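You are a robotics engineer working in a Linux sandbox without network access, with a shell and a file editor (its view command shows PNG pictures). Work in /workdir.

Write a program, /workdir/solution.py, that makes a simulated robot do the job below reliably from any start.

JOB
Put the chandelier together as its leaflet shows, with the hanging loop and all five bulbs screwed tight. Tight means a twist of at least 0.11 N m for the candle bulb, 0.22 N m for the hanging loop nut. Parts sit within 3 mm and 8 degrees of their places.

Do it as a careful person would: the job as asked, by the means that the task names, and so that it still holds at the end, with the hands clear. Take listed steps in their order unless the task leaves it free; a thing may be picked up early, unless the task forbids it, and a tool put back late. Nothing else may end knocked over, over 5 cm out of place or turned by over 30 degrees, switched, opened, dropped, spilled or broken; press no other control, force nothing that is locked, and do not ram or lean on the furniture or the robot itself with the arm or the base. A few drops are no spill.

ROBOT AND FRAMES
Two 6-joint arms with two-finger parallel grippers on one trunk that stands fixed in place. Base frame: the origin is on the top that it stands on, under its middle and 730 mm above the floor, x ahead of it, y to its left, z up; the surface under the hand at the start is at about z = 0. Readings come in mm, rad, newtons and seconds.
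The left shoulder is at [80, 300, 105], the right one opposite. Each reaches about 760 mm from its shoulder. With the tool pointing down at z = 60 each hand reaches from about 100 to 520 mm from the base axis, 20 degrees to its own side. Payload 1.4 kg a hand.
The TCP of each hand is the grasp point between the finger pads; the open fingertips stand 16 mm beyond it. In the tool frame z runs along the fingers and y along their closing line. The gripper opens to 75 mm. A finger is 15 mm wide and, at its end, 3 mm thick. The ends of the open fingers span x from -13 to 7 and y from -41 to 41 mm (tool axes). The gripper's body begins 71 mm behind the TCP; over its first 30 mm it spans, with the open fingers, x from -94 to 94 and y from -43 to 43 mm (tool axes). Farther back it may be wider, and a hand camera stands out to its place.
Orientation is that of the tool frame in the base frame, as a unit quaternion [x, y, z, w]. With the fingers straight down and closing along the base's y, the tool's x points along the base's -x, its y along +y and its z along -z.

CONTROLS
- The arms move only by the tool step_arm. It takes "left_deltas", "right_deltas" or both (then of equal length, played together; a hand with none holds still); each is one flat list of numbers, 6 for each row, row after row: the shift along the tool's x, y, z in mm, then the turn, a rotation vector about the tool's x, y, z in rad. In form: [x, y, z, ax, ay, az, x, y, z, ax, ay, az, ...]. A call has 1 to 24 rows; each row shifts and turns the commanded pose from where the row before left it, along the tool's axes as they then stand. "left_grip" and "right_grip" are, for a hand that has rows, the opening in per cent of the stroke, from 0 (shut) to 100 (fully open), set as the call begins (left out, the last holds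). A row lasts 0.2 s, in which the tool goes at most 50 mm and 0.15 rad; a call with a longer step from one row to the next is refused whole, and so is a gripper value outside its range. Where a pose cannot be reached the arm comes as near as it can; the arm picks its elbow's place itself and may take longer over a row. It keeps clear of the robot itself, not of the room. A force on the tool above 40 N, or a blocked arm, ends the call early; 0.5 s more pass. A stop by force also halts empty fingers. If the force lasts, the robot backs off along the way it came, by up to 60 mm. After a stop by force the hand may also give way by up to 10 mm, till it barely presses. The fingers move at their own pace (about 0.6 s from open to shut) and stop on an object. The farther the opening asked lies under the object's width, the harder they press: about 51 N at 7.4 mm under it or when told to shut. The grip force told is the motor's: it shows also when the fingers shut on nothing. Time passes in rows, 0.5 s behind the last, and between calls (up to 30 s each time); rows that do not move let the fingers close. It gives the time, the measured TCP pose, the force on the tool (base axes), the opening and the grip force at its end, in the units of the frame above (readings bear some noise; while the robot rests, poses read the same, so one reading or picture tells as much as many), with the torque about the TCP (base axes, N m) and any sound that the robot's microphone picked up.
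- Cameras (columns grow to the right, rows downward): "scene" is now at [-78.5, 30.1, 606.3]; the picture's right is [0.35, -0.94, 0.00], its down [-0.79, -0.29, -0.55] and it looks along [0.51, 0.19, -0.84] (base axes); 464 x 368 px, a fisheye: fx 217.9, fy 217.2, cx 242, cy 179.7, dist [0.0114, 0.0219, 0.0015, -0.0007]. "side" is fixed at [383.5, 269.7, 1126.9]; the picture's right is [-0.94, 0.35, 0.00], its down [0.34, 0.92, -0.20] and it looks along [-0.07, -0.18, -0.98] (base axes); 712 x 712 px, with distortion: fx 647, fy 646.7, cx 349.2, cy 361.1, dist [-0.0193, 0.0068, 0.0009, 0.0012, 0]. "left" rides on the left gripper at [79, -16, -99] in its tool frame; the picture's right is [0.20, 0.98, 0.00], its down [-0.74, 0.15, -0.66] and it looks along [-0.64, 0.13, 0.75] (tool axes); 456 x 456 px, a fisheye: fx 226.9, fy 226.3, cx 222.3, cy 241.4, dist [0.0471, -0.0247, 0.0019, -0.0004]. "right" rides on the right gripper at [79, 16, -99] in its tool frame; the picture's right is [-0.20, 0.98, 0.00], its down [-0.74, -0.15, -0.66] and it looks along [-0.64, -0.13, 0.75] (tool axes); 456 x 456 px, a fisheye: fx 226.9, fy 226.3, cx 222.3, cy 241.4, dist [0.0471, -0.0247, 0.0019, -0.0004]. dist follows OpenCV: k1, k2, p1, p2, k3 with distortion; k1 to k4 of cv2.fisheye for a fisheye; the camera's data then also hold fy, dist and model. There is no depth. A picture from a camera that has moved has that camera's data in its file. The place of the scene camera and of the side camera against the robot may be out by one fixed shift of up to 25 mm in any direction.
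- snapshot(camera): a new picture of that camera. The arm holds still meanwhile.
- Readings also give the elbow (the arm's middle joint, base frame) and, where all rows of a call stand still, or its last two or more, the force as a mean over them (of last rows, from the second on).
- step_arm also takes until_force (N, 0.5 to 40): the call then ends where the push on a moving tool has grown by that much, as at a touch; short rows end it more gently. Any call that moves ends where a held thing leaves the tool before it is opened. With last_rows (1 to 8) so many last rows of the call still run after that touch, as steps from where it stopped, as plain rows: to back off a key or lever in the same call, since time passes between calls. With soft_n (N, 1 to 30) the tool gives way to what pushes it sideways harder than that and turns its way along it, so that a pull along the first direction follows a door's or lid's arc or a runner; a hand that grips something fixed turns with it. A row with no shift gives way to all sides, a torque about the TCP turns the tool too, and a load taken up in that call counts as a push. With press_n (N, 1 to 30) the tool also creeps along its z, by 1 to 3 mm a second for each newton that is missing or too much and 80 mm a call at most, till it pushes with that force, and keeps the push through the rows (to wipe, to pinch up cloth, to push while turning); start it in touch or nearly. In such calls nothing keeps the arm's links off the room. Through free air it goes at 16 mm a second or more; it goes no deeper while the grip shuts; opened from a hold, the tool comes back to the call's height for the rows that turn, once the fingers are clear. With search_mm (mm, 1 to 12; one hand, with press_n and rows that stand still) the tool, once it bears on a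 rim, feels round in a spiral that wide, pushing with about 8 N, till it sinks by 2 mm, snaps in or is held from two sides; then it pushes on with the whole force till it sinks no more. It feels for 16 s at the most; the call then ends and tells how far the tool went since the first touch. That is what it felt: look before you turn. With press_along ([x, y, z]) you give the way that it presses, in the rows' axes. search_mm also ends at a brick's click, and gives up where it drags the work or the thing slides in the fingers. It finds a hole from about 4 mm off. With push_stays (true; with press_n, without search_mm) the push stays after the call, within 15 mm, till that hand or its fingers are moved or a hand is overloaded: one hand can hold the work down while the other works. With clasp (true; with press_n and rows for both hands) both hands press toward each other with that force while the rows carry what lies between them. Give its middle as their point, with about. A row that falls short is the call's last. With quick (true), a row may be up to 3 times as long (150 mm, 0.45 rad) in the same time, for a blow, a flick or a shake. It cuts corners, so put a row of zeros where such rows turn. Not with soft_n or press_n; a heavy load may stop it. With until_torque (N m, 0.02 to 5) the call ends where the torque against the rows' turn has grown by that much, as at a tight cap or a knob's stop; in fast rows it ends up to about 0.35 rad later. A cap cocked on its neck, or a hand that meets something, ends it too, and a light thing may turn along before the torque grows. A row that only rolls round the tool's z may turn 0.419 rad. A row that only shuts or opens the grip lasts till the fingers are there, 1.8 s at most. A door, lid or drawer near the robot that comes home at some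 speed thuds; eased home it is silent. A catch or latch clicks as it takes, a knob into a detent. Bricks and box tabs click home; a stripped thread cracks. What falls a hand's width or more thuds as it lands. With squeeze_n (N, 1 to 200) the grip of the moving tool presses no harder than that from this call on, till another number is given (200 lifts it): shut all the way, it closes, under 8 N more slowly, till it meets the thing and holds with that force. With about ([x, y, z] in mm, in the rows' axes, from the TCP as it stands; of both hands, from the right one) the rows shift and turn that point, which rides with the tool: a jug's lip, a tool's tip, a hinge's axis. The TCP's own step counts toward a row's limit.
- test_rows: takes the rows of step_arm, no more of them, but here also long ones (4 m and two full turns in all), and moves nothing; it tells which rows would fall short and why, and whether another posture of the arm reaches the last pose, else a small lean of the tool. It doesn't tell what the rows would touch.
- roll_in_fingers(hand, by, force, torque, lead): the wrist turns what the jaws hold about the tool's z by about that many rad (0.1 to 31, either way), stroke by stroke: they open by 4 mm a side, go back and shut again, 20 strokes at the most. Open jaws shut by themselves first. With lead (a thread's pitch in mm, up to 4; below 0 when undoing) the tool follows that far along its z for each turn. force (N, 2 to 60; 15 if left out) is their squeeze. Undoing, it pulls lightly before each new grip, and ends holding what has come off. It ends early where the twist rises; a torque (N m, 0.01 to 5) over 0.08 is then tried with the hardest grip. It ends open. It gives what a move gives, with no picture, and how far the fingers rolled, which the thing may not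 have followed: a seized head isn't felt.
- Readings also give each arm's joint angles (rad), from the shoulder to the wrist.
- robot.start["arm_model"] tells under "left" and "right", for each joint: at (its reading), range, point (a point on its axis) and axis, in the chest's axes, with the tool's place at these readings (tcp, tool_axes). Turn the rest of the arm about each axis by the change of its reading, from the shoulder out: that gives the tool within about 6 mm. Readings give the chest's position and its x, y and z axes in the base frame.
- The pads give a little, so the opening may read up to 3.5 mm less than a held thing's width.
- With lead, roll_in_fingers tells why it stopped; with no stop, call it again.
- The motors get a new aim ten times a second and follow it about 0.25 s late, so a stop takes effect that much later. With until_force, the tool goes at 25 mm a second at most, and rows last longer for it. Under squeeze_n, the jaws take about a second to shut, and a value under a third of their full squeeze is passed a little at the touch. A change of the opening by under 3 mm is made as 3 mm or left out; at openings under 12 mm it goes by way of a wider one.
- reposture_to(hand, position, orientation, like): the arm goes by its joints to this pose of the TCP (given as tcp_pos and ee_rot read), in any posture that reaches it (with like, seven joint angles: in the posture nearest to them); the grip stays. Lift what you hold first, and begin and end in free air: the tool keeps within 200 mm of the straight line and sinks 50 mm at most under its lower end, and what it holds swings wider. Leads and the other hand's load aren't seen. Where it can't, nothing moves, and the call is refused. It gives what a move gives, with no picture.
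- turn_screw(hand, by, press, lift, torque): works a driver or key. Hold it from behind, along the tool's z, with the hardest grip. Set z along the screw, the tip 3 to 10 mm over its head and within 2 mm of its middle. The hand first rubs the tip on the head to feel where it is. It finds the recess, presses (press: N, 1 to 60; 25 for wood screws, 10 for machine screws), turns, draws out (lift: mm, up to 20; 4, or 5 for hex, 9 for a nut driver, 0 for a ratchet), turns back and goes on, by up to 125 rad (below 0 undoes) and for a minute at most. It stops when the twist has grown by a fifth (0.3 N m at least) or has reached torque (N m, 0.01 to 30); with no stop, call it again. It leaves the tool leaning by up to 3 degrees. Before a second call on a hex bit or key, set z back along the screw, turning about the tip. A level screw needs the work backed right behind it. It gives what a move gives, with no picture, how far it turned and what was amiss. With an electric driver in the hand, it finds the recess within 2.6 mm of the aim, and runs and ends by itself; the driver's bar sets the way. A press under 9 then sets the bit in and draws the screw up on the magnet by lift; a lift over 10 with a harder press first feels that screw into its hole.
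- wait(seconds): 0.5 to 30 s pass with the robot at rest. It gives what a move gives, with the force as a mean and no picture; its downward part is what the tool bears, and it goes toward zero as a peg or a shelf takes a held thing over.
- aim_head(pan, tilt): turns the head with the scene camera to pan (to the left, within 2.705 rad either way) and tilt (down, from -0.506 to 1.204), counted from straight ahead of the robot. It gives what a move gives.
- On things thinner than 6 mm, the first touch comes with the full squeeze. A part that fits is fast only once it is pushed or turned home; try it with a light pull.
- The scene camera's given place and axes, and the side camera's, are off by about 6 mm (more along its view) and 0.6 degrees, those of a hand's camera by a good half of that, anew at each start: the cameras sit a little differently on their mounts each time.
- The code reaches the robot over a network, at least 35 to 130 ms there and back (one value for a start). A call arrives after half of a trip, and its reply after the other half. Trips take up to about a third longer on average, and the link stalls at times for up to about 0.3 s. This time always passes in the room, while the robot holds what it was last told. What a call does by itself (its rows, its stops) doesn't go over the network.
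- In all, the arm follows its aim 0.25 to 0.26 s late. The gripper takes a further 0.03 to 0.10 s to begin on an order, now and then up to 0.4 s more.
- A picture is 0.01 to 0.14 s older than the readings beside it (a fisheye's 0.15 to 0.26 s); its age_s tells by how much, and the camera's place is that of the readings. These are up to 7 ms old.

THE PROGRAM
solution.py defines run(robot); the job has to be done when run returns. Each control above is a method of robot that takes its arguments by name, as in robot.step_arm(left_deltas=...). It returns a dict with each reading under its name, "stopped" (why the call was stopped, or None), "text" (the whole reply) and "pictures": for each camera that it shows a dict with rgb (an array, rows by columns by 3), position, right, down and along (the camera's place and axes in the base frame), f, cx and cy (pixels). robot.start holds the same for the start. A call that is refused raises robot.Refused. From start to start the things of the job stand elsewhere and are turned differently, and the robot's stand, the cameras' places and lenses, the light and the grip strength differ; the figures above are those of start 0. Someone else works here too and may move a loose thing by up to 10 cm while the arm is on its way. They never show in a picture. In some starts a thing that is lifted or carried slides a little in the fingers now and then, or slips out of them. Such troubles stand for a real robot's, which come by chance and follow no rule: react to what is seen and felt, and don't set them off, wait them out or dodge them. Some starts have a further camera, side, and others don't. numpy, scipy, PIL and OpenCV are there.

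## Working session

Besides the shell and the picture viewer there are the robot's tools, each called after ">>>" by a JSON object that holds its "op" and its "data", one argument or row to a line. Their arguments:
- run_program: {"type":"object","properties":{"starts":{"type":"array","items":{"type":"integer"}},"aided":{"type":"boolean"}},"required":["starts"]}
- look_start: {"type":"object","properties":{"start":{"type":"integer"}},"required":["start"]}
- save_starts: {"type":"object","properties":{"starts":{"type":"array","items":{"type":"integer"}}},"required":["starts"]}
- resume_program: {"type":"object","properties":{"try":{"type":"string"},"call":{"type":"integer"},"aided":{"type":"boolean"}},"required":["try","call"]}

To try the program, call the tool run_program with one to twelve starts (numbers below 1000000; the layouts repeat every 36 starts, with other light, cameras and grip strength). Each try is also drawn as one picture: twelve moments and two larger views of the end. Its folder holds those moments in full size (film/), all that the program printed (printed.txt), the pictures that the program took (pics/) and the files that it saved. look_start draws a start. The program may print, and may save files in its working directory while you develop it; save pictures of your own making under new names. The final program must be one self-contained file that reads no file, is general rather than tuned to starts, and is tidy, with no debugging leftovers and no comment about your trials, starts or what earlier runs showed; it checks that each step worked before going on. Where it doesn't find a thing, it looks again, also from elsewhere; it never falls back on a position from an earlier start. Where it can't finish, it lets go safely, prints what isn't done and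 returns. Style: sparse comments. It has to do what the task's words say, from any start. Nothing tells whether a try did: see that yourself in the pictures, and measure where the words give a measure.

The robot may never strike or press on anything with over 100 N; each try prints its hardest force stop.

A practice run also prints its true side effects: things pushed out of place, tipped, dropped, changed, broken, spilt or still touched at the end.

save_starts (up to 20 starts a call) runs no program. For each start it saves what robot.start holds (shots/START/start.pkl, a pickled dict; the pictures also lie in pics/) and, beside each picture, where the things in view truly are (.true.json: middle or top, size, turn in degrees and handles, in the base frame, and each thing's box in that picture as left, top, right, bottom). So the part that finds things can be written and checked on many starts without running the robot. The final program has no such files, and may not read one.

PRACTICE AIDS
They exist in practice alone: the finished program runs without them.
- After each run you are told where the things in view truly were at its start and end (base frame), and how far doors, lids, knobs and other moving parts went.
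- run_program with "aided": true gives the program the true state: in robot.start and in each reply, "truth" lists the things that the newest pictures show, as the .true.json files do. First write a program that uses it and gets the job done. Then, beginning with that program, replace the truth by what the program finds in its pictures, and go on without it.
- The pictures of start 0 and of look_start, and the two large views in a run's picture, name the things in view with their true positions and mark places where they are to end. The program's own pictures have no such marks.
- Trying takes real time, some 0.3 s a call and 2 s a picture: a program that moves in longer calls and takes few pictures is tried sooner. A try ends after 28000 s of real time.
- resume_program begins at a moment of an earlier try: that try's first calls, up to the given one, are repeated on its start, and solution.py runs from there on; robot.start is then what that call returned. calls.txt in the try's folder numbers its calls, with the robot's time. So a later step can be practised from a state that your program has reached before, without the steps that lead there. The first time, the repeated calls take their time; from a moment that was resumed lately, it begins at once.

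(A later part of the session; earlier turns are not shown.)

View /workdir/view/a.png

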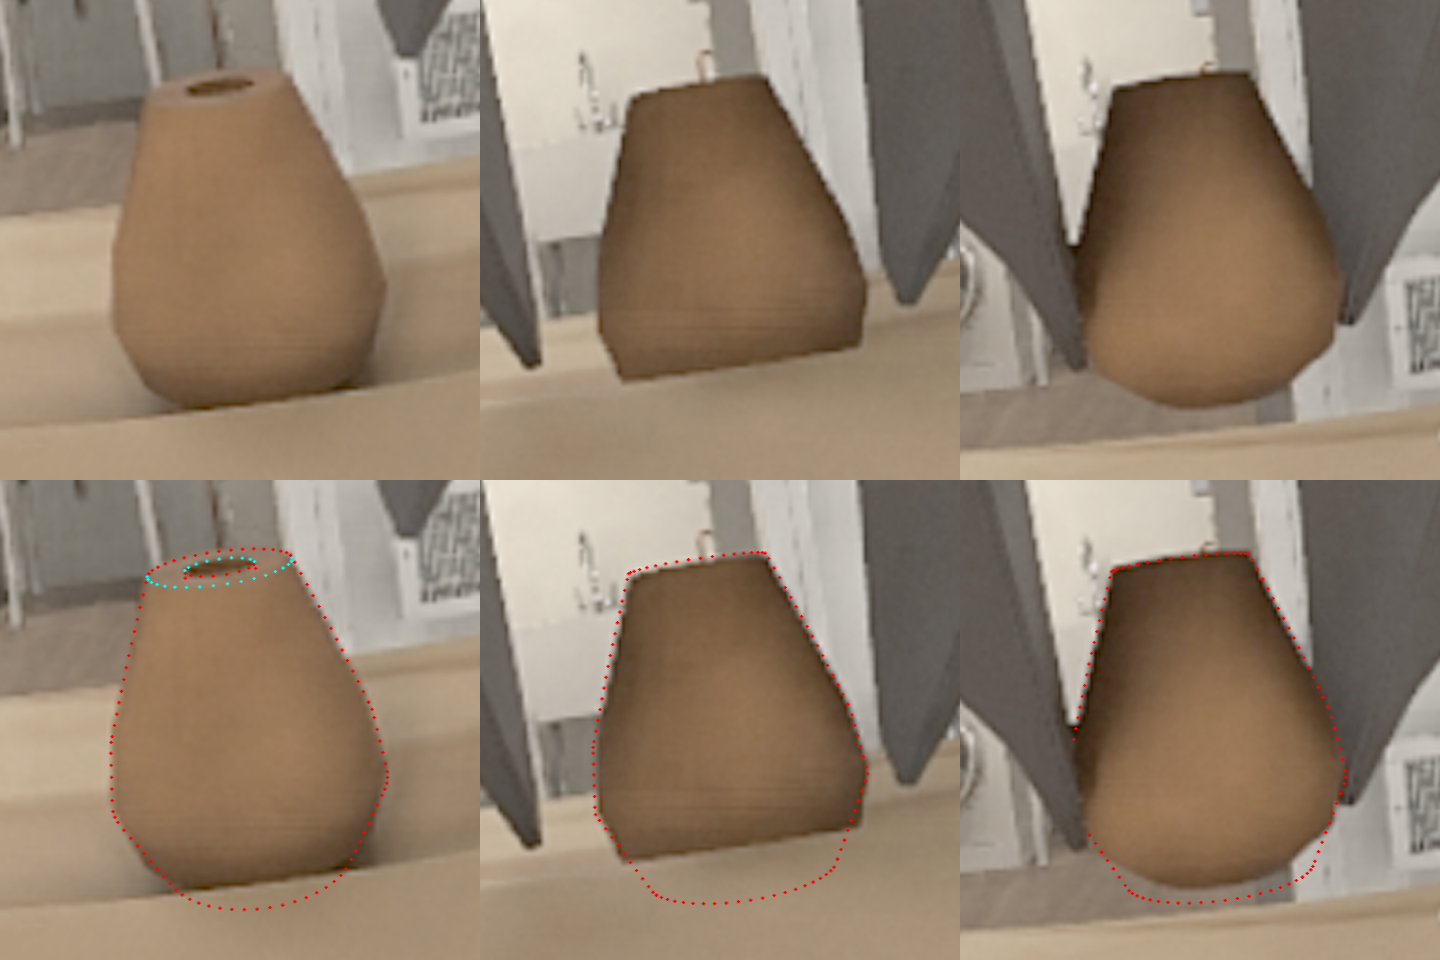

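```bash
cd /workdir && wc -l src/*.py dev/*.py && cat src/a_geometry.py src/b_shapes.py src/c_parts.py
```

```text
   161 src/a_geometry.py
   229 src/b_shapes.py
    93 src/c_parts.py
   212 src/d_vision.py
   216 src/e_model.py
   207 src/f_search.py
   206 src/g_arm.py
   167 src/h_plan.py
   188 src/i_bench.py
   188 src/j_job.py
  1933 dev/_all.py
    76 dev/ba.py
    20 dev/cam.py
    13 dev/data.py
    45 dev/ex.py
    24 dev/fake.py
    44 dev/fiterr.py
    65 dev/hooks.py
    42 dev/kin.py
    11 dev/plot.py
    11 dev/r_col.py
    25 dev/r_exp.py
     5 dev/r_survey.py
    20 dev/rep.py
    31 dev/replay.py
    47 dev/shapefit.py
     8 dev/show.py
    31 dev/sol.py
     7 dev/t1.py
    12 dev/t10.py
    19 dev/t11.py
    30 dev/t12.py
    23 dev/t13.py
    58 dev/t14.py
     8 dev/t15.py
     2 dev/t16.py
    15 dev/t17.py
    13 dev/t18.py
    16 dev/t19.py
     6 dev/t2.py
    48 dev/t20.py
    11 dev/t21.py
    26 dev/t22.py
    19 dev/t23.py
    18 dev/t24.py
     8 dev/t25.py
    19 dev/t3.py
    23 dev/t30.py
     4 dev/t31.py
    10 dev/t32.py
    11 dev/t33.py
    18 dev/t34.py
    22 dev/t35.py
    15 dev/t36.py
    17 dev/t37.py
     8 dev/t38.py
    41 dev/t4.py
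     4 dev/t5.py
    12 dev/t6.py
    23 dev/t7.py
    26 dev/t8.py
    30 dev/t9.py
    13 dev/truth.py
    51 dev/util.py
  5004 total
"""Assembles the chandelier with two soft arms, guided by the hand cameras.

Known shapes are fitted to edges in the pictures. This calibrates the arms, finds the
parts, and lines a held part up with its seat. Lengths are mm and angles rad.
"""
import itertools
from functools import cached_property

import cv2
import numpy as np
from scipy.spatial import ConvexHull
from scipy.spatial.transform import Rotation

cv2.setNumThreads(1)

# ---------------------------------------------------------------- geometry

UP = np.array([0.0, 0.0, 1.0])
EYE = np.eye(4)
norm = np.linalg.norm


def unit(v):
    v = np.asarray(v, float)
    return v / (norm(v, axis=-1, keepdims=True) + 1e-12)


def wrap(angle):
    return (angle + np.pi) % (2 * np.pi) - np.pi


def turn(axis, angle):
    """Rotation about coordinate axis 0, 1 or 2, as a pose; angle may be an array."""
    angle = np.asarray(angle, float)
    T = np.tile(EYE, angle.shape + (1, 1))
    i, j = (axis + 1) % 3, (axis + 2) % 3
    T[..., i, i] = T[..., j, j] = np.cos(angle)
    T[..., j, i] = np.sin(angle)
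    T[..., i, j] = -T[..., j, i]
    return T


def shift(x, y=None, z=None):
    p = np.asarray(x, float) if y is None else np.stack(np.broadcast_arrays(x, y, z), -1)
    T = np.tile(EYE, p.shape[:-1] + (1, 1))
    T[..., :3, 3] = p
    return T


def inverse(T):
    out = np.zeros_like(T)
    out[..., :3, :3] = np.swapaxes(T[..., :3, :3], -1, -2)
    out[..., :3, 3] = -np.einsum("...ji,...j->...i", T[..., :3, :3], T[..., :3, 3])
    out[..., 3, 3] = 1
    return out


def apply(T, points):
    return np.asarray(points, float) @ T[:3, :3].T + T[:3, 3]


def twist(x):
    """The pose with shift x[:3] and rotation vector x[3:]."""
    T = shift(x[:3])
    T[:3, :3] = cv2.Rodrigues(np.array(x[3:6], float))[0]
    return T


def untwist(T):
    return np.r_[T[:3, 3], Rotation.from_matrix(T[:3, :3]).as_rotvec()]


def nudged(T, x):
    """T shifted by x[:3] and turned about its own origin by x[3:], both in outer axes."""
    out = twist(np.r_[0, 0, 0, x[3:6]]) @ T
    out[:3, 3] = T[:3, 3] + x[:3]
    return out


def offset(A, B):
    """The x for which nudged(A, x) is B."""
    return np.r_[B[:3, 3] - A[:3, 3], Rotation.from_matrix(B[:3, :3] @ A[:3, :3].T).as_rotvec()]


def along(point, axis):
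    """A pose at point with its z along axis and its x level."""
    z = unit(axis)
    x = np.cross(UP, z)
    x = unit(x) if norm(x) > 1e-6 else np.array([1.0, 0, 0])
    T = shift(point)
    T[:3, :3] = np.stack([x, np.cross(z, x), z], 1)
    return T


def angle_between(a, b):
    return np.arccos(np.clip(np.sum(unit(a) * unit(b), -1), -1, 1))


# ---------------------------------------------------------------- kinematics

SIDES = {"left": 1, "right": -1}
LOW = np.array([-2.5, -1.5, -1.5, -3.05, -1.5, -2.02])
HIGH = np.array([2.5, 2.0, 1.4, -0.07, 1.5, 2.02])
LINKS = [(0, 0, 0), (20, 0, 0), (0, 0, 264), (245, 0, 60), (0, 0, -74), (0, 0, 0)]
AXES = [2, 1, 1, 1, 0, 2]
FLIP = turn(1, np.pi)
FLANGE = shift(-44, 0, -166.25) @ FLIP


def shoulder(side):
    return np.array([60.0, 300.0 * SIDES[side], 105.0])


def link_poses(side, q):
    """The poses of the six links and of the tool; q may hold many postures."""
    q = np.asarray(q, float)
    T, out = shift(shoulder(side)), []
    for i in range(6):
        T = T @ shift(LINKS[i]) @ turn(AXES[i], q[..., i])
        out.append(T)
    return out + [T @ FLANGE]


def forward(side, q):
    return link_poses(side, q)[-1]


def jacobian(side, q):
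    poses = link_poses(side, q)
    axes = np.array([T[:3, a] for T, a in zip(poses, AXES)])
    arms = poses[-1][:3, 3] - np.array([T[:3, 3] for T in poses[:6]])
    return np.vstack([np.cross(axes, arms).T, axes.T])


def solve_joints(side, T, zero=0.0):
    """Joint angles for tool poses T, and how far each posture stays inside its limits."""
    W = T @ inverse(FLANGE)
    w = W[..., :3, 3] - shoulder(side)
    q1 = np.arctan2(w[..., 1], w[..., 0])
    M = turn(2, -q1) @ W
    q5 = np.arcsin(np.clip(-M[..., 1, 2], -1, 1))
    pitch = np.arctan2(M[..., 0, 2], M[..., 2, 2])
    q6 = np.arctan2(M[..., 1, 0], M[..., 1, 1])
    x = np.hypot(w[..., 0], w[..., 1]) - 20 + 74 * np.sin(pitch)
    z = w[..., 2] + 74 * np.cos(pitch)
    fore = np.hypot(245, 60)
    c = (x * x + z * z - 264 ** 2 - fore ** 2) / (2 * 264 * fore)
    bend = np.arccos(np.clip(c, -1, 1))
    q2 = np.arctan2(x, z) - np.arctan2(fore * np.sin(bend), 264 + fore * np.cos(bend))
    q3 = bend - np.arctan2(245, 60)
    q = np.stack([q1, q2, q3, pitch - q2 - q3, q5, q6], -1)
    room = np.minimum(q - zero - LOW, HIGH - q + zero).min(-1)
    room = np.minimum(room, np.minimum(bend - 0.3, (np.hypot(w[..., 0], w[..., 1]) - 40) / 200))
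    return q, room


def tool_pose(point, heading, tilt, roll=0.0):
    """The tool at point, leaning by tilt from straight down so as to point toward heading."""
    return shift(point) @ turn(2, heading) @ turn(1, -np.asarray(tilt)) @ turn(2, roll) @ FLIP


# ---------------------------------------------------------------- shapes
# distance() is the signed distance of points. outline() gives, for an eye, points on the
# shape's edges, their outward directions across the line of sight, whether each is an inner
# crease, and the finish that lies inside it.


class Field:
    """Tabulated distance to a line in a plane, negative inside if the line is closed."""
    CELL, RIM = 0.5, 12

    def __init__(self, line, closed):
        self.low = line.min(0) - self.RIM
        self.size = np.ceil((np.ptp(line, axis=0) + 2 * self.RIM) / self.CELL)
        grid = np.stack(np.meshgrid(*[np.arange(n + 1) for n in self.size], indexing="ij"), -1)
        grid = grid * self.CELL + self.low
        ends = np.roll(line, -1, 0)
        d = np.full(grid.shape[:2], 1e9)
        inside = np.zeros(d.shape, bool)
        for a, b in zip(line, ends if closed else ends[:-1]):
            if a[0] or b[0] or not closed:
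                t = np.clip((grid - a) @ (b - a) / ((b - a) @ (b - a)), 0, 1)
                d = np.minimum(d, norm(grid - a - t[..., None] * (b - a), axis=-1))
            if closed and a[1] != b[1]:
                cross = a[0] + (grid[..., 1] - a[1]) * (b[0] - a[0]) / (b[1] - a[1])
                inside ^= ((a[1] > grid[..., 1]) != (b[1] > grid[..., 1])) & (grid[..., 0] < cross)
        self.table = np.where(inside, -d, d).astype(np.float32)

    def __call__(self, u, v):
        u, v = (u - self.low[0]) / self.CELL, (v - self.low[1]) / self.CELL
        i, j = np.clip(u, 0, self.size[0]), np.clip(v, 0, self.size[1])
        d = self.table[(i + 0.5).astype(int), (j + 0.5).astype(int)]
        return d + self.CELL * np.hypot(u - i, v - j)


def spread(lengths, step):
    """Evenly spaced samples on pieces of these lengths: the piece and the fraction of each."""
    counts = np.maximum(np.round(lengths / step), 1).astype(int)
    piece = np.repeat(np.arange(len(counts)), counts)
    first = np.cumsum(counts) - counts
    return piece, (np.arange(len(piece)) - first[piece] + 0.5) / counts[piece]


def joined(outlines):
    return tuple(np.concatenate(x) for x in zip(*outlines))


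class Lathe:
    """A turned shape. Its profile of (radius, height) runs anticlockwise."""

    def __init__(self, profile, finish):
        self.line = np.array(profile, float)
        self.finish = finish
        self.steps = np.roll(self.line, -1, 0) - self.line
        self.normals = unit(self.steps[:, ::-1] * [1, -1])
        self.centre = UP * (self.line[:, 1].min() + self.line[:, 1].max()) / 2
        self.radius = norm(self.line - self.centre[1:], axis=1).max()

    @cached_property
    def field(self):
        return Field(self.line, True)

    def distance(self, p):
        return self.field(np.hypot(p[..., 0], p[..., 1]), p[..., 2])

    def outline(self, eye, step):
        def spun(rz, phi):
            return np.stack([rz[:, 0] * np.cos(phi), rz[:, 0] * np.sin(phi), rz[:, 1]], 1)

        k, t = spread(norm(self.steps, axis=1), step)
        rz, n = self.line[k] + t[:, None] * self.steps[k], self.normals[k]
        c = (n[:, 0] * rz[:, 0] + n[:, 1] * (rz[:, 1] - eye[2])) / (n[:, 0] * norm(eye[:2]) + 1e-9)
        ok = (abs(c) < 1) & (rz[:, 0] > 0)
        half = np.arccos(c[ok])
        phi = np.arctan2(eye[1], eye[0]) + np.r_[half, -half]
        flank, flank_n = spun(np.tile(rz[ok], (2, 1)), phi), spun(np.tile(n[ok], (2, 1)), phi)

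        k, t = spread(2 * np.pi * self.line[:, 0], step)
        phi = 2 * np.pi * t
        before, after = self.normals[k - 1], self.normals[k]
        rim, n1, n2 = spun(self.line[k], phi), spun(before, phi), spun(after, phi)
        front1, front2 = ((eye - rim) * n1).sum(1) > 0, ((eye - rim) * n2).sum(1) > 0
        convex = before[:, 0] * after[:, 1] > before[:, 1] * after[:, 0]
        crease = front1 & front2 & ((before * after).sum(1) < 0.8)
        ok = ((front1 != front2) & convex | crease) & (self.line[k, 0] > 0)
        rim_n = unit(np.cross(np.stack([-np.sin(phi), np.cos(phi), 0 * phi], 1), eye - rim))
        rim_n *= np.where((rim_n * (n1 + n2)).sum(1) < 0, -1, 1)[:, None]
        points = np.r_[flank, rim[ok]]
        return (points, np.r_[flank_n, rim_n[ok]], np.r_[np.zeros(len(flank), bool), crease[ok]],
                np.full(len(points), self.finish))


def rod(radius, low, high, finish):
    return Lathe([(0, low), (radius, low), (radius, high), (0, high)], finish)


class Tube:
    """A round bar bent along a line of (x, z)."""

    def __init__(self, line, thick, finish):
        self.line, self.thick, self.finish = np.array(line, float), thick, finish
        self.points = np.insert(self.line, 1, 0, axis=1)
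        self.centre = self.points.mean(0)
        self.radius = norm(self.points - self.centre, axis=1).max() + thick

    @cached_property
    def field(self):
        return Field(self.line, False)

    def distance(self, p):
        return np.hypot(self.field(p[..., 0], p[..., 2]), p[..., 1]) - self.thick

    def outline(self, eye, step):
        steps = np.diff(self.points, axis=0)
        k, t = spread(norm(steps, axis=1), step)
        mid = self.points[k] + t[:, None] * steps[k]
        n = np.cross(unit(steps[k]), unit(eye - mid))
        ok = norm(n, axis=1) > 0.4
        mid, n = np.tile(mid[ok], (2, 1)), np.r_[unit(n[ok]), -unit(n[ok])]
        return mid + self.thick * n, n, np.zeros(len(n), bool), np.full(len(n), self.finish)


class Block:
    """The convex hull of some corners."""

    def __init__(self, corners, finish):
        self.corners, self.finish = np.array(corners, float), finish
        hull = ConvexHull(self.corners)
        self.planes = np.unique(hull.equations.round(6), axis=0)
        self.centre = (self.corners.min(0) + self.corners.max(0)) / 2
        self.radius = norm(self.corners - self.centre, axis=1).max()
        edges = [(*np.delete(hull.simplices[f], i), f, g) for f, row in enumerate(hull.neighbors)
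                 for i, g in enumerate(row) if f < g]
        a, b, f, g = np.array(edges).T
        real = (hull.equations[f, :3] * hull.equations[g, :3]).sum(1) < 0.99999
        self.edges = (self.corners[a[real]], self.corners[b[real]],
                      hull.equations[f[real], :3], hull.equations[g[real], :3])

    def distance(self, p):
        return (p @ self.planes[:, :3].T + self.planes[:, 3]).max(-1)

    def outline(self, eye, step):
        k, t = spread(norm(self.edges[1] - self.edges[0], axis=1), step)
        a, b, n1, n2 = (x[k] for x in self.edges)
        p = a + t[:, None] * (b - a)
        front1, front2 = ((eye - p) * n1).sum(1) > 0, ((eye - p) * n2).sum(1) > 0
        crease = front1 & front2 & ((n1 * n2).sum(1) < 0.8)
        ok = (front1 != front2) | crease
        n = unit(np.cross(b - a, eye - p))
        n *= np.where((n * (n1 + n2)).sum(1) < 0, -1, 1)[:, None]
        return p[ok], n[ok], crease[ok], np.full(ok.sum(), self.finish)


def box(low, high, finish):
    return Block(list(itertools.product(*zip(low, high))), finish)


class Group:
    """Shapes at poses, repeated evenly round the z axis if copies is over 1."""

    def __init__(self, members, copies=1):
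        self.members = [(s, T, inverse(T)) for s, T in members]
        self.copies = copies
        self.turns = turn(2, np.arange(copies) * 2 * np.pi / copies)
        centres = np.array([apply(R @ T, s.centre) for R in self.turns for s, T in members])
        radii = np.array([s.radius for _ in self.turns for s, _ in members])[:, None]
        self.centre = ((centres - radii).min(0) + (centres + radii).max(0)) / 2
        self.radius = (norm(centres - self.centre, axis=1) + radii[:, 0]).max()

    def distance(self, p):
        if self.copies > 1:
            r = np.hypot(p[..., 0], p[..., 1])
            phi = wrap(np.arctan2(p[..., 1], p[..., 0]) * self.copies) / self.copies
            p = np.stack([r * np.cos(phi), r * np.sin(phi), p[..., 2]], -1)
        return np.min([s.distance(apply(back, p)) for s, _, back in self.members], 0)

    def outline(self, eye, step):
        out = []
        for R, (s, T, _) in itertools.product(self.turns, self.members):
            T = R @ T
            p, n, crease, finish = s.outline(apply(inverse(T), eye), step)
            out.append((apply(T, p), n @ T[:3, :3].T, crease, finish))
        return joined(out)


def skin(shape, step=6.0):
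    """Points spread over the surface of a turned shape or a group of them."""
    if isinstance(shape, Group):
        return np.vstack([apply(T, skin(s, step)) for s, T, _ in shape.members])
    k, t = spread(norm(shape.steps, axis=1), 1.5 * step)
    rings = shape.line[k] + (t - 0.5 / np.bincount(k)[k])[:, None] * shape.steps[k]
    k, t = spread(2 * np.pi * rings[:, 0], step)
    return np.stack([rings[k, 0] * np.cos(2 * np.pi * t), rings[k, 0] * np.sin(2 * np.pi * t), rings[k, 1]], 1)


class Thing:
    """A shape at a pose, to be given a berth of margin."""

    def __init__(self, shape, pose, kind=None, margin=0.0):
        self.shape, self.pose, self.kind, self.margin = shape, pose, kind, margin

    @property
    def centre(self):
        return apply(self.pose, self.shape.centre)

    @property
    def axis(self):
        return self.pose[:3, 2]

    def distance(self, p):
        return self.shape.distance((p - self.pose[:3, 3]) @ self.pose[:3, :3])

    def hides(self, points, eye, slack=0.4):
        """Which points lie behind this thing as seen from eye."""
        length = norm(eye - points, axis=1)
        ray = (eye - points) / length[:, None]
        rel = self.centre - points
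        mid = (rel * ray).sum(1)
        half = np.sqrt(np.maximum(self.shape.radius ** 2 - (rel * rel).sum(1) + mid ** 2, 0))
        first, last = np.maximum(mid - half, 1.5), np.minimum(mid + half, length - 15)
        near = np.flatnonzero((half > 0) & (last > first))
        out = np.zeros(len(points), bool)
        if len(near):
            t = np.linspace(0, 1, int(min(self.shape.radius / 1.2, 50)) + 4) ** 1.3
            t = first[near, None] + (last - first)[near, None] * t
            p = points[near, None] + t[..., None] * ray[near, None]
            out[near] = (self.distance(p) < np.minimum(t / 40, 1.0) - slack - 0.3).any(1)
        return out


# ---------------------------------------------------------------- the chandelier and its jig

BRONZE, BLACK, STEEL, BRASS, CREAM, GLASS, WALNUT, GREEN, PINE, PLY, GREY, PAPER = range(12)
BOARD_TOP = 12.0
ARM_SPAN = 122.0
SOCKET_TOP, COLLAR_TOP, HUB_TOP, STEM_TOP = 140.0, 80.0, 76.0, 206.0

HUB = Lathe([(0, 10.6), (12.4, 19), (23.9, 35), (30, 48), (30, 68.5), (19, 76), (0, 76)], BRONZE)
STEM = Lathe([(0, 76), (4.8, 76), (4.8, 204.5), (3.5, 206), (0, 206)], STEEL)
SOCKET = Lathe([(0, 80), (9.8, 80), (9.8, 140), (7.5, 140), (5.5, 138), (5.5, 128), (0, 128)], BLACK)
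COLLAR = Lathe([(0, 69.5), (4.7, 69.5), (14, 76.3), (14, 80), (0, 80)], BRONZE)
BOW = Tube([(29.2, 59.6), (36.8, 61.5), (44.3, 61.5), (51.1, 55.6), (55.3, 44), (59.6, 29.9), (66, 17.1), (73.8, 8.1),
            (83.7, 4.3), (94.6, 4.1), (105.1, 8.2), (113.6, 17.2), (119.4, 30.6), (121.9, 45.7), (122, 70)], 3.9, BRONZE)
FRAME = Group([(HUB, EYE), (STEM, EYE),
               (Group([(SOCKET, shift(ARM_SPAN, 0, 0)), (COLLAR, shift(ARM_SPAN, 0, 0)), (BOW, EYE)], 5), EYE)])

NUT = Lathe([(5.1, 0), (12.9, 0), (12.9, 17.8), (0, 17.8), (0, 15), (5.1, 15)], BRONZE)
RING = Lathe([(16.1 + 2.5 * np.cos(a), 2.5 * np.sin(a)) for a in np.arange(10) * np.pi / 5], BRONZE)
RING_HEIGHT = 35.7
SHAPES = {
    "foot": Lathe([(5.3, 0), (27, 0), (27, 8.9), (18.4, 13), (8.1, 16.2), (5.3, 16.2)], BRASS),
    "vase": Lathe([(5.3, 0), (15.3, 0), (21.9, 13.7), (20.5, 24), (15.9, 37), (10.9, 50), (5.3, 50)], WALNUT),
    "ball": Lathe([(5.5, 0)] + [(19.2 * np.cos(a), 17 + 19.2 * np.sin(a)) for a in np.linspace(-1.087, 1.087, 11)]
                  + [(5.5, 34)], GREEN),
    "neck": Lathe([(5.3, 0), (16, 0), (16, 8.5), (12.5, 11.9), (8.7, 15), (5.3, 15)], BRASS),
    "loop": Group([(NUT, EYE), (RING, shift(0, 0, RING_HEIGHT) @ turn(0, np.pi / 2))]),
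    "cup": Lathe([(10.8, 0), (13.7, 0), (26, 4.7), (26, 14), (25, 14), (25, 5.3), (14, 2.7), (10.8, 2.7)], BRASS),
    "sleeve": Lathe([(10.8, 0), (12.5, 0), (12.5, 56), (10.8, 56)], CREAM),
    "bulb": Group([(Lathe([(0, 0), (3.2, 0), (5.1, 1.8), (5.1, 11), (0, 11)], STEEL), EYE),
                   (Lathe([(0, 11), (8.9, 11), (10.9, 15), (14.7, 24), (16.9, 34), (17.5, 44), (16.3, 54), (14.1, 64),
                           (10.1, 74), (5.3, 83), (1.7, 87.2), (0, 87.2)], GLASS), EYE)]),
}

SKINS = {kind: skin(shape) for kind, shape in SHAPES.items()}
COUNTS = {"foot": 1, "vase": 1, "ball": 1, "neck": 1, "loop": 1, "cup": 5, "sleeve": 5, "bulb": 5}
FINISHES = {"foot": [BRASS], "vase": [WALNUT], "ball": [GREEN], "neck": [BRASS], "loop": [BRONZE],
            "cup": [BRASS], "sleeve": [CREAM], "bulb": [GLASS]}

BOARD_SIZE = np.array([169.5, 420.0])
PEGS = [(Lathe([(7.2, 0), (14, 0), (14, 16.2), (7.2, 16.2)], PINE),
         [(120, -215), (120, -295), (120, -375), (45, -255), (45, -335)]),
        (Lathe([(0, 0), (4, 0), (4, 10), (0, 10)], PINE), [(-40, -215), (-40, -295), (-40, -375), (-120, -255)]),
        (Lathe([(0, 0), (8.6, 0), (8.6, 14), (0, 14)], PINE),
         [(-50.5, 250), (-50.5, 315), (-50.5, 380), (-121, 285), (-121, 350)]),
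        (Lathe([(0, 0), (12.8, 0), (12.8, 8), (8, 8), (8, 14), (0, 14)], PINE),
         [(35, 290), (35, 375), (120, 205), (120, 290), (120, 375)])]
BOARD = Group([(box((*-BOARD_SIZE, -BOARD_TOP), (*BOARD_SIZE, 0), PLY), EYE)]
              + [(peg, shift(x, y, 0)) for peg, spots in PEGS for x, y in spots])

LEAFLET = Block([(x, y, z) for y in (-210, 210) for x, z in ((0, 0), (0, 5), (150, 265), (158, 262), (200, 0))], PAPER)

# Sections of a finger: z, its span in x, its outer face, and its inner face at both ends of the span.
FINGER_SECTIONS = [(16, -4.7, 6.2, 3.6, 0, 0), (0.7, -18.2, 5.2, 4.1, 0, 0.1), (-47, -58.9, 7.6, 21.4, 2.6, 1.1),
                   (-62, -80, 5.9, 24, 3.9, 2)]
FINGERS = {sign: Group([(Block([(x, sign * y, z) for z, x0, x1, outer, y0, y1 in pair
                                for x, y in ((x0, y0), (x0, outer), (x1, y1), (x1, outer))], GREY), EYE)
                        for pair in zip(FINGER_SECTIONS, FINGER_SECTIONS[1:])]) for sign in (1, -1)}
PALM = Group([(box((-94, -62, -70), (8, 62, -60), GREY), EYE), (box((-88, -46, -92), (3, 46, -70), GREY), EYE),
              (Lathe([(0, -200), (31, -200), (31, -92), (0, -92)], GREY), shift(-44, 0, 0))])


UPPER_ARM, FOREARM, WRIST = rod(38, -35, 300, GREY), rod(38, -35, 285, GREY), rod(52, -110, 35, GREY)
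CAMERA = Group([(rod(18, -130, -95, GREY), shift(86, 0, 0)), (Tube([(-20, -126), (80, -126)], 14, GREY), EYE)])
STAND = Group([(box((-34, -101, 0), (40, 101, 18), GREY), EYE), (rod(42, 0, 140, GREY), EYE)])
MAST = Lathe([(0, 0), (70, 0), (70, 50), (42, 140), (42, 700), (0, 700)], GREY)


def hand_things(tool, opening, margin=0.0):
    fingers = [Thing(FINGERS[sign], tool @ shift(0, sign * opening / 2, 0), margin=margin) for sign in (1, -1)]
    return fingers + [Thing(PALM, tool, margin=margin)]


def camera_place(side):
    return np.array([86.0, -17.0 * SIDES[side], -110.0])


def hand_balls(side, opening):
    """Balls (x, y, z, radius) that cover a hand; those far from the fingertips have room to spare."""
    finger = [(14, 1.8, [-4, 0, 4.5]), (8, 2.1, [-9, -3, 3.5]), (0, 2.4, [-15.5, -9, -3, 3.5]),
              (-10, 4.2, [-22, -14, -6, 2]), (-21, 6.2, [-30, -20, -10, 0]), (-34, 8.5, [-39, -26, -14, -2]),
              (-48, 11, [-49, -34, -19, -4]), (-62, 13, [-80, -62, -44, -25, -6])]
    balls = [(x, s * (opening / 2 + r), z, r) for s in (1, -1) for z, r, xs in finger for x in xs]
    balls += [(x, y, -76, 18) for x in (-78, -56, -32, -8) for y in (-46, -23, 0, 23, 46)]
    balls += [(-44, 0, z, 36) for z in (-115, -150, -185)]
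    balls += [(x, -10 * SIDES[side], -126, 12) for x in (5, 25, 45, 65)] + [(*camera_place(side), 24)]
    return np.array(balls, float)


LINK_BALLS = {1: [(0, 0, z, 45) for z in (130, 200, 264)],
              2: [(245 * t, 0, 60 * t, 45) for t in (0.25, 0.5, 0.75, 1)],
              3: [(40, 0, -35, 38), (40, 0, -74, 38), (0, 0, -50, 40)]}
```

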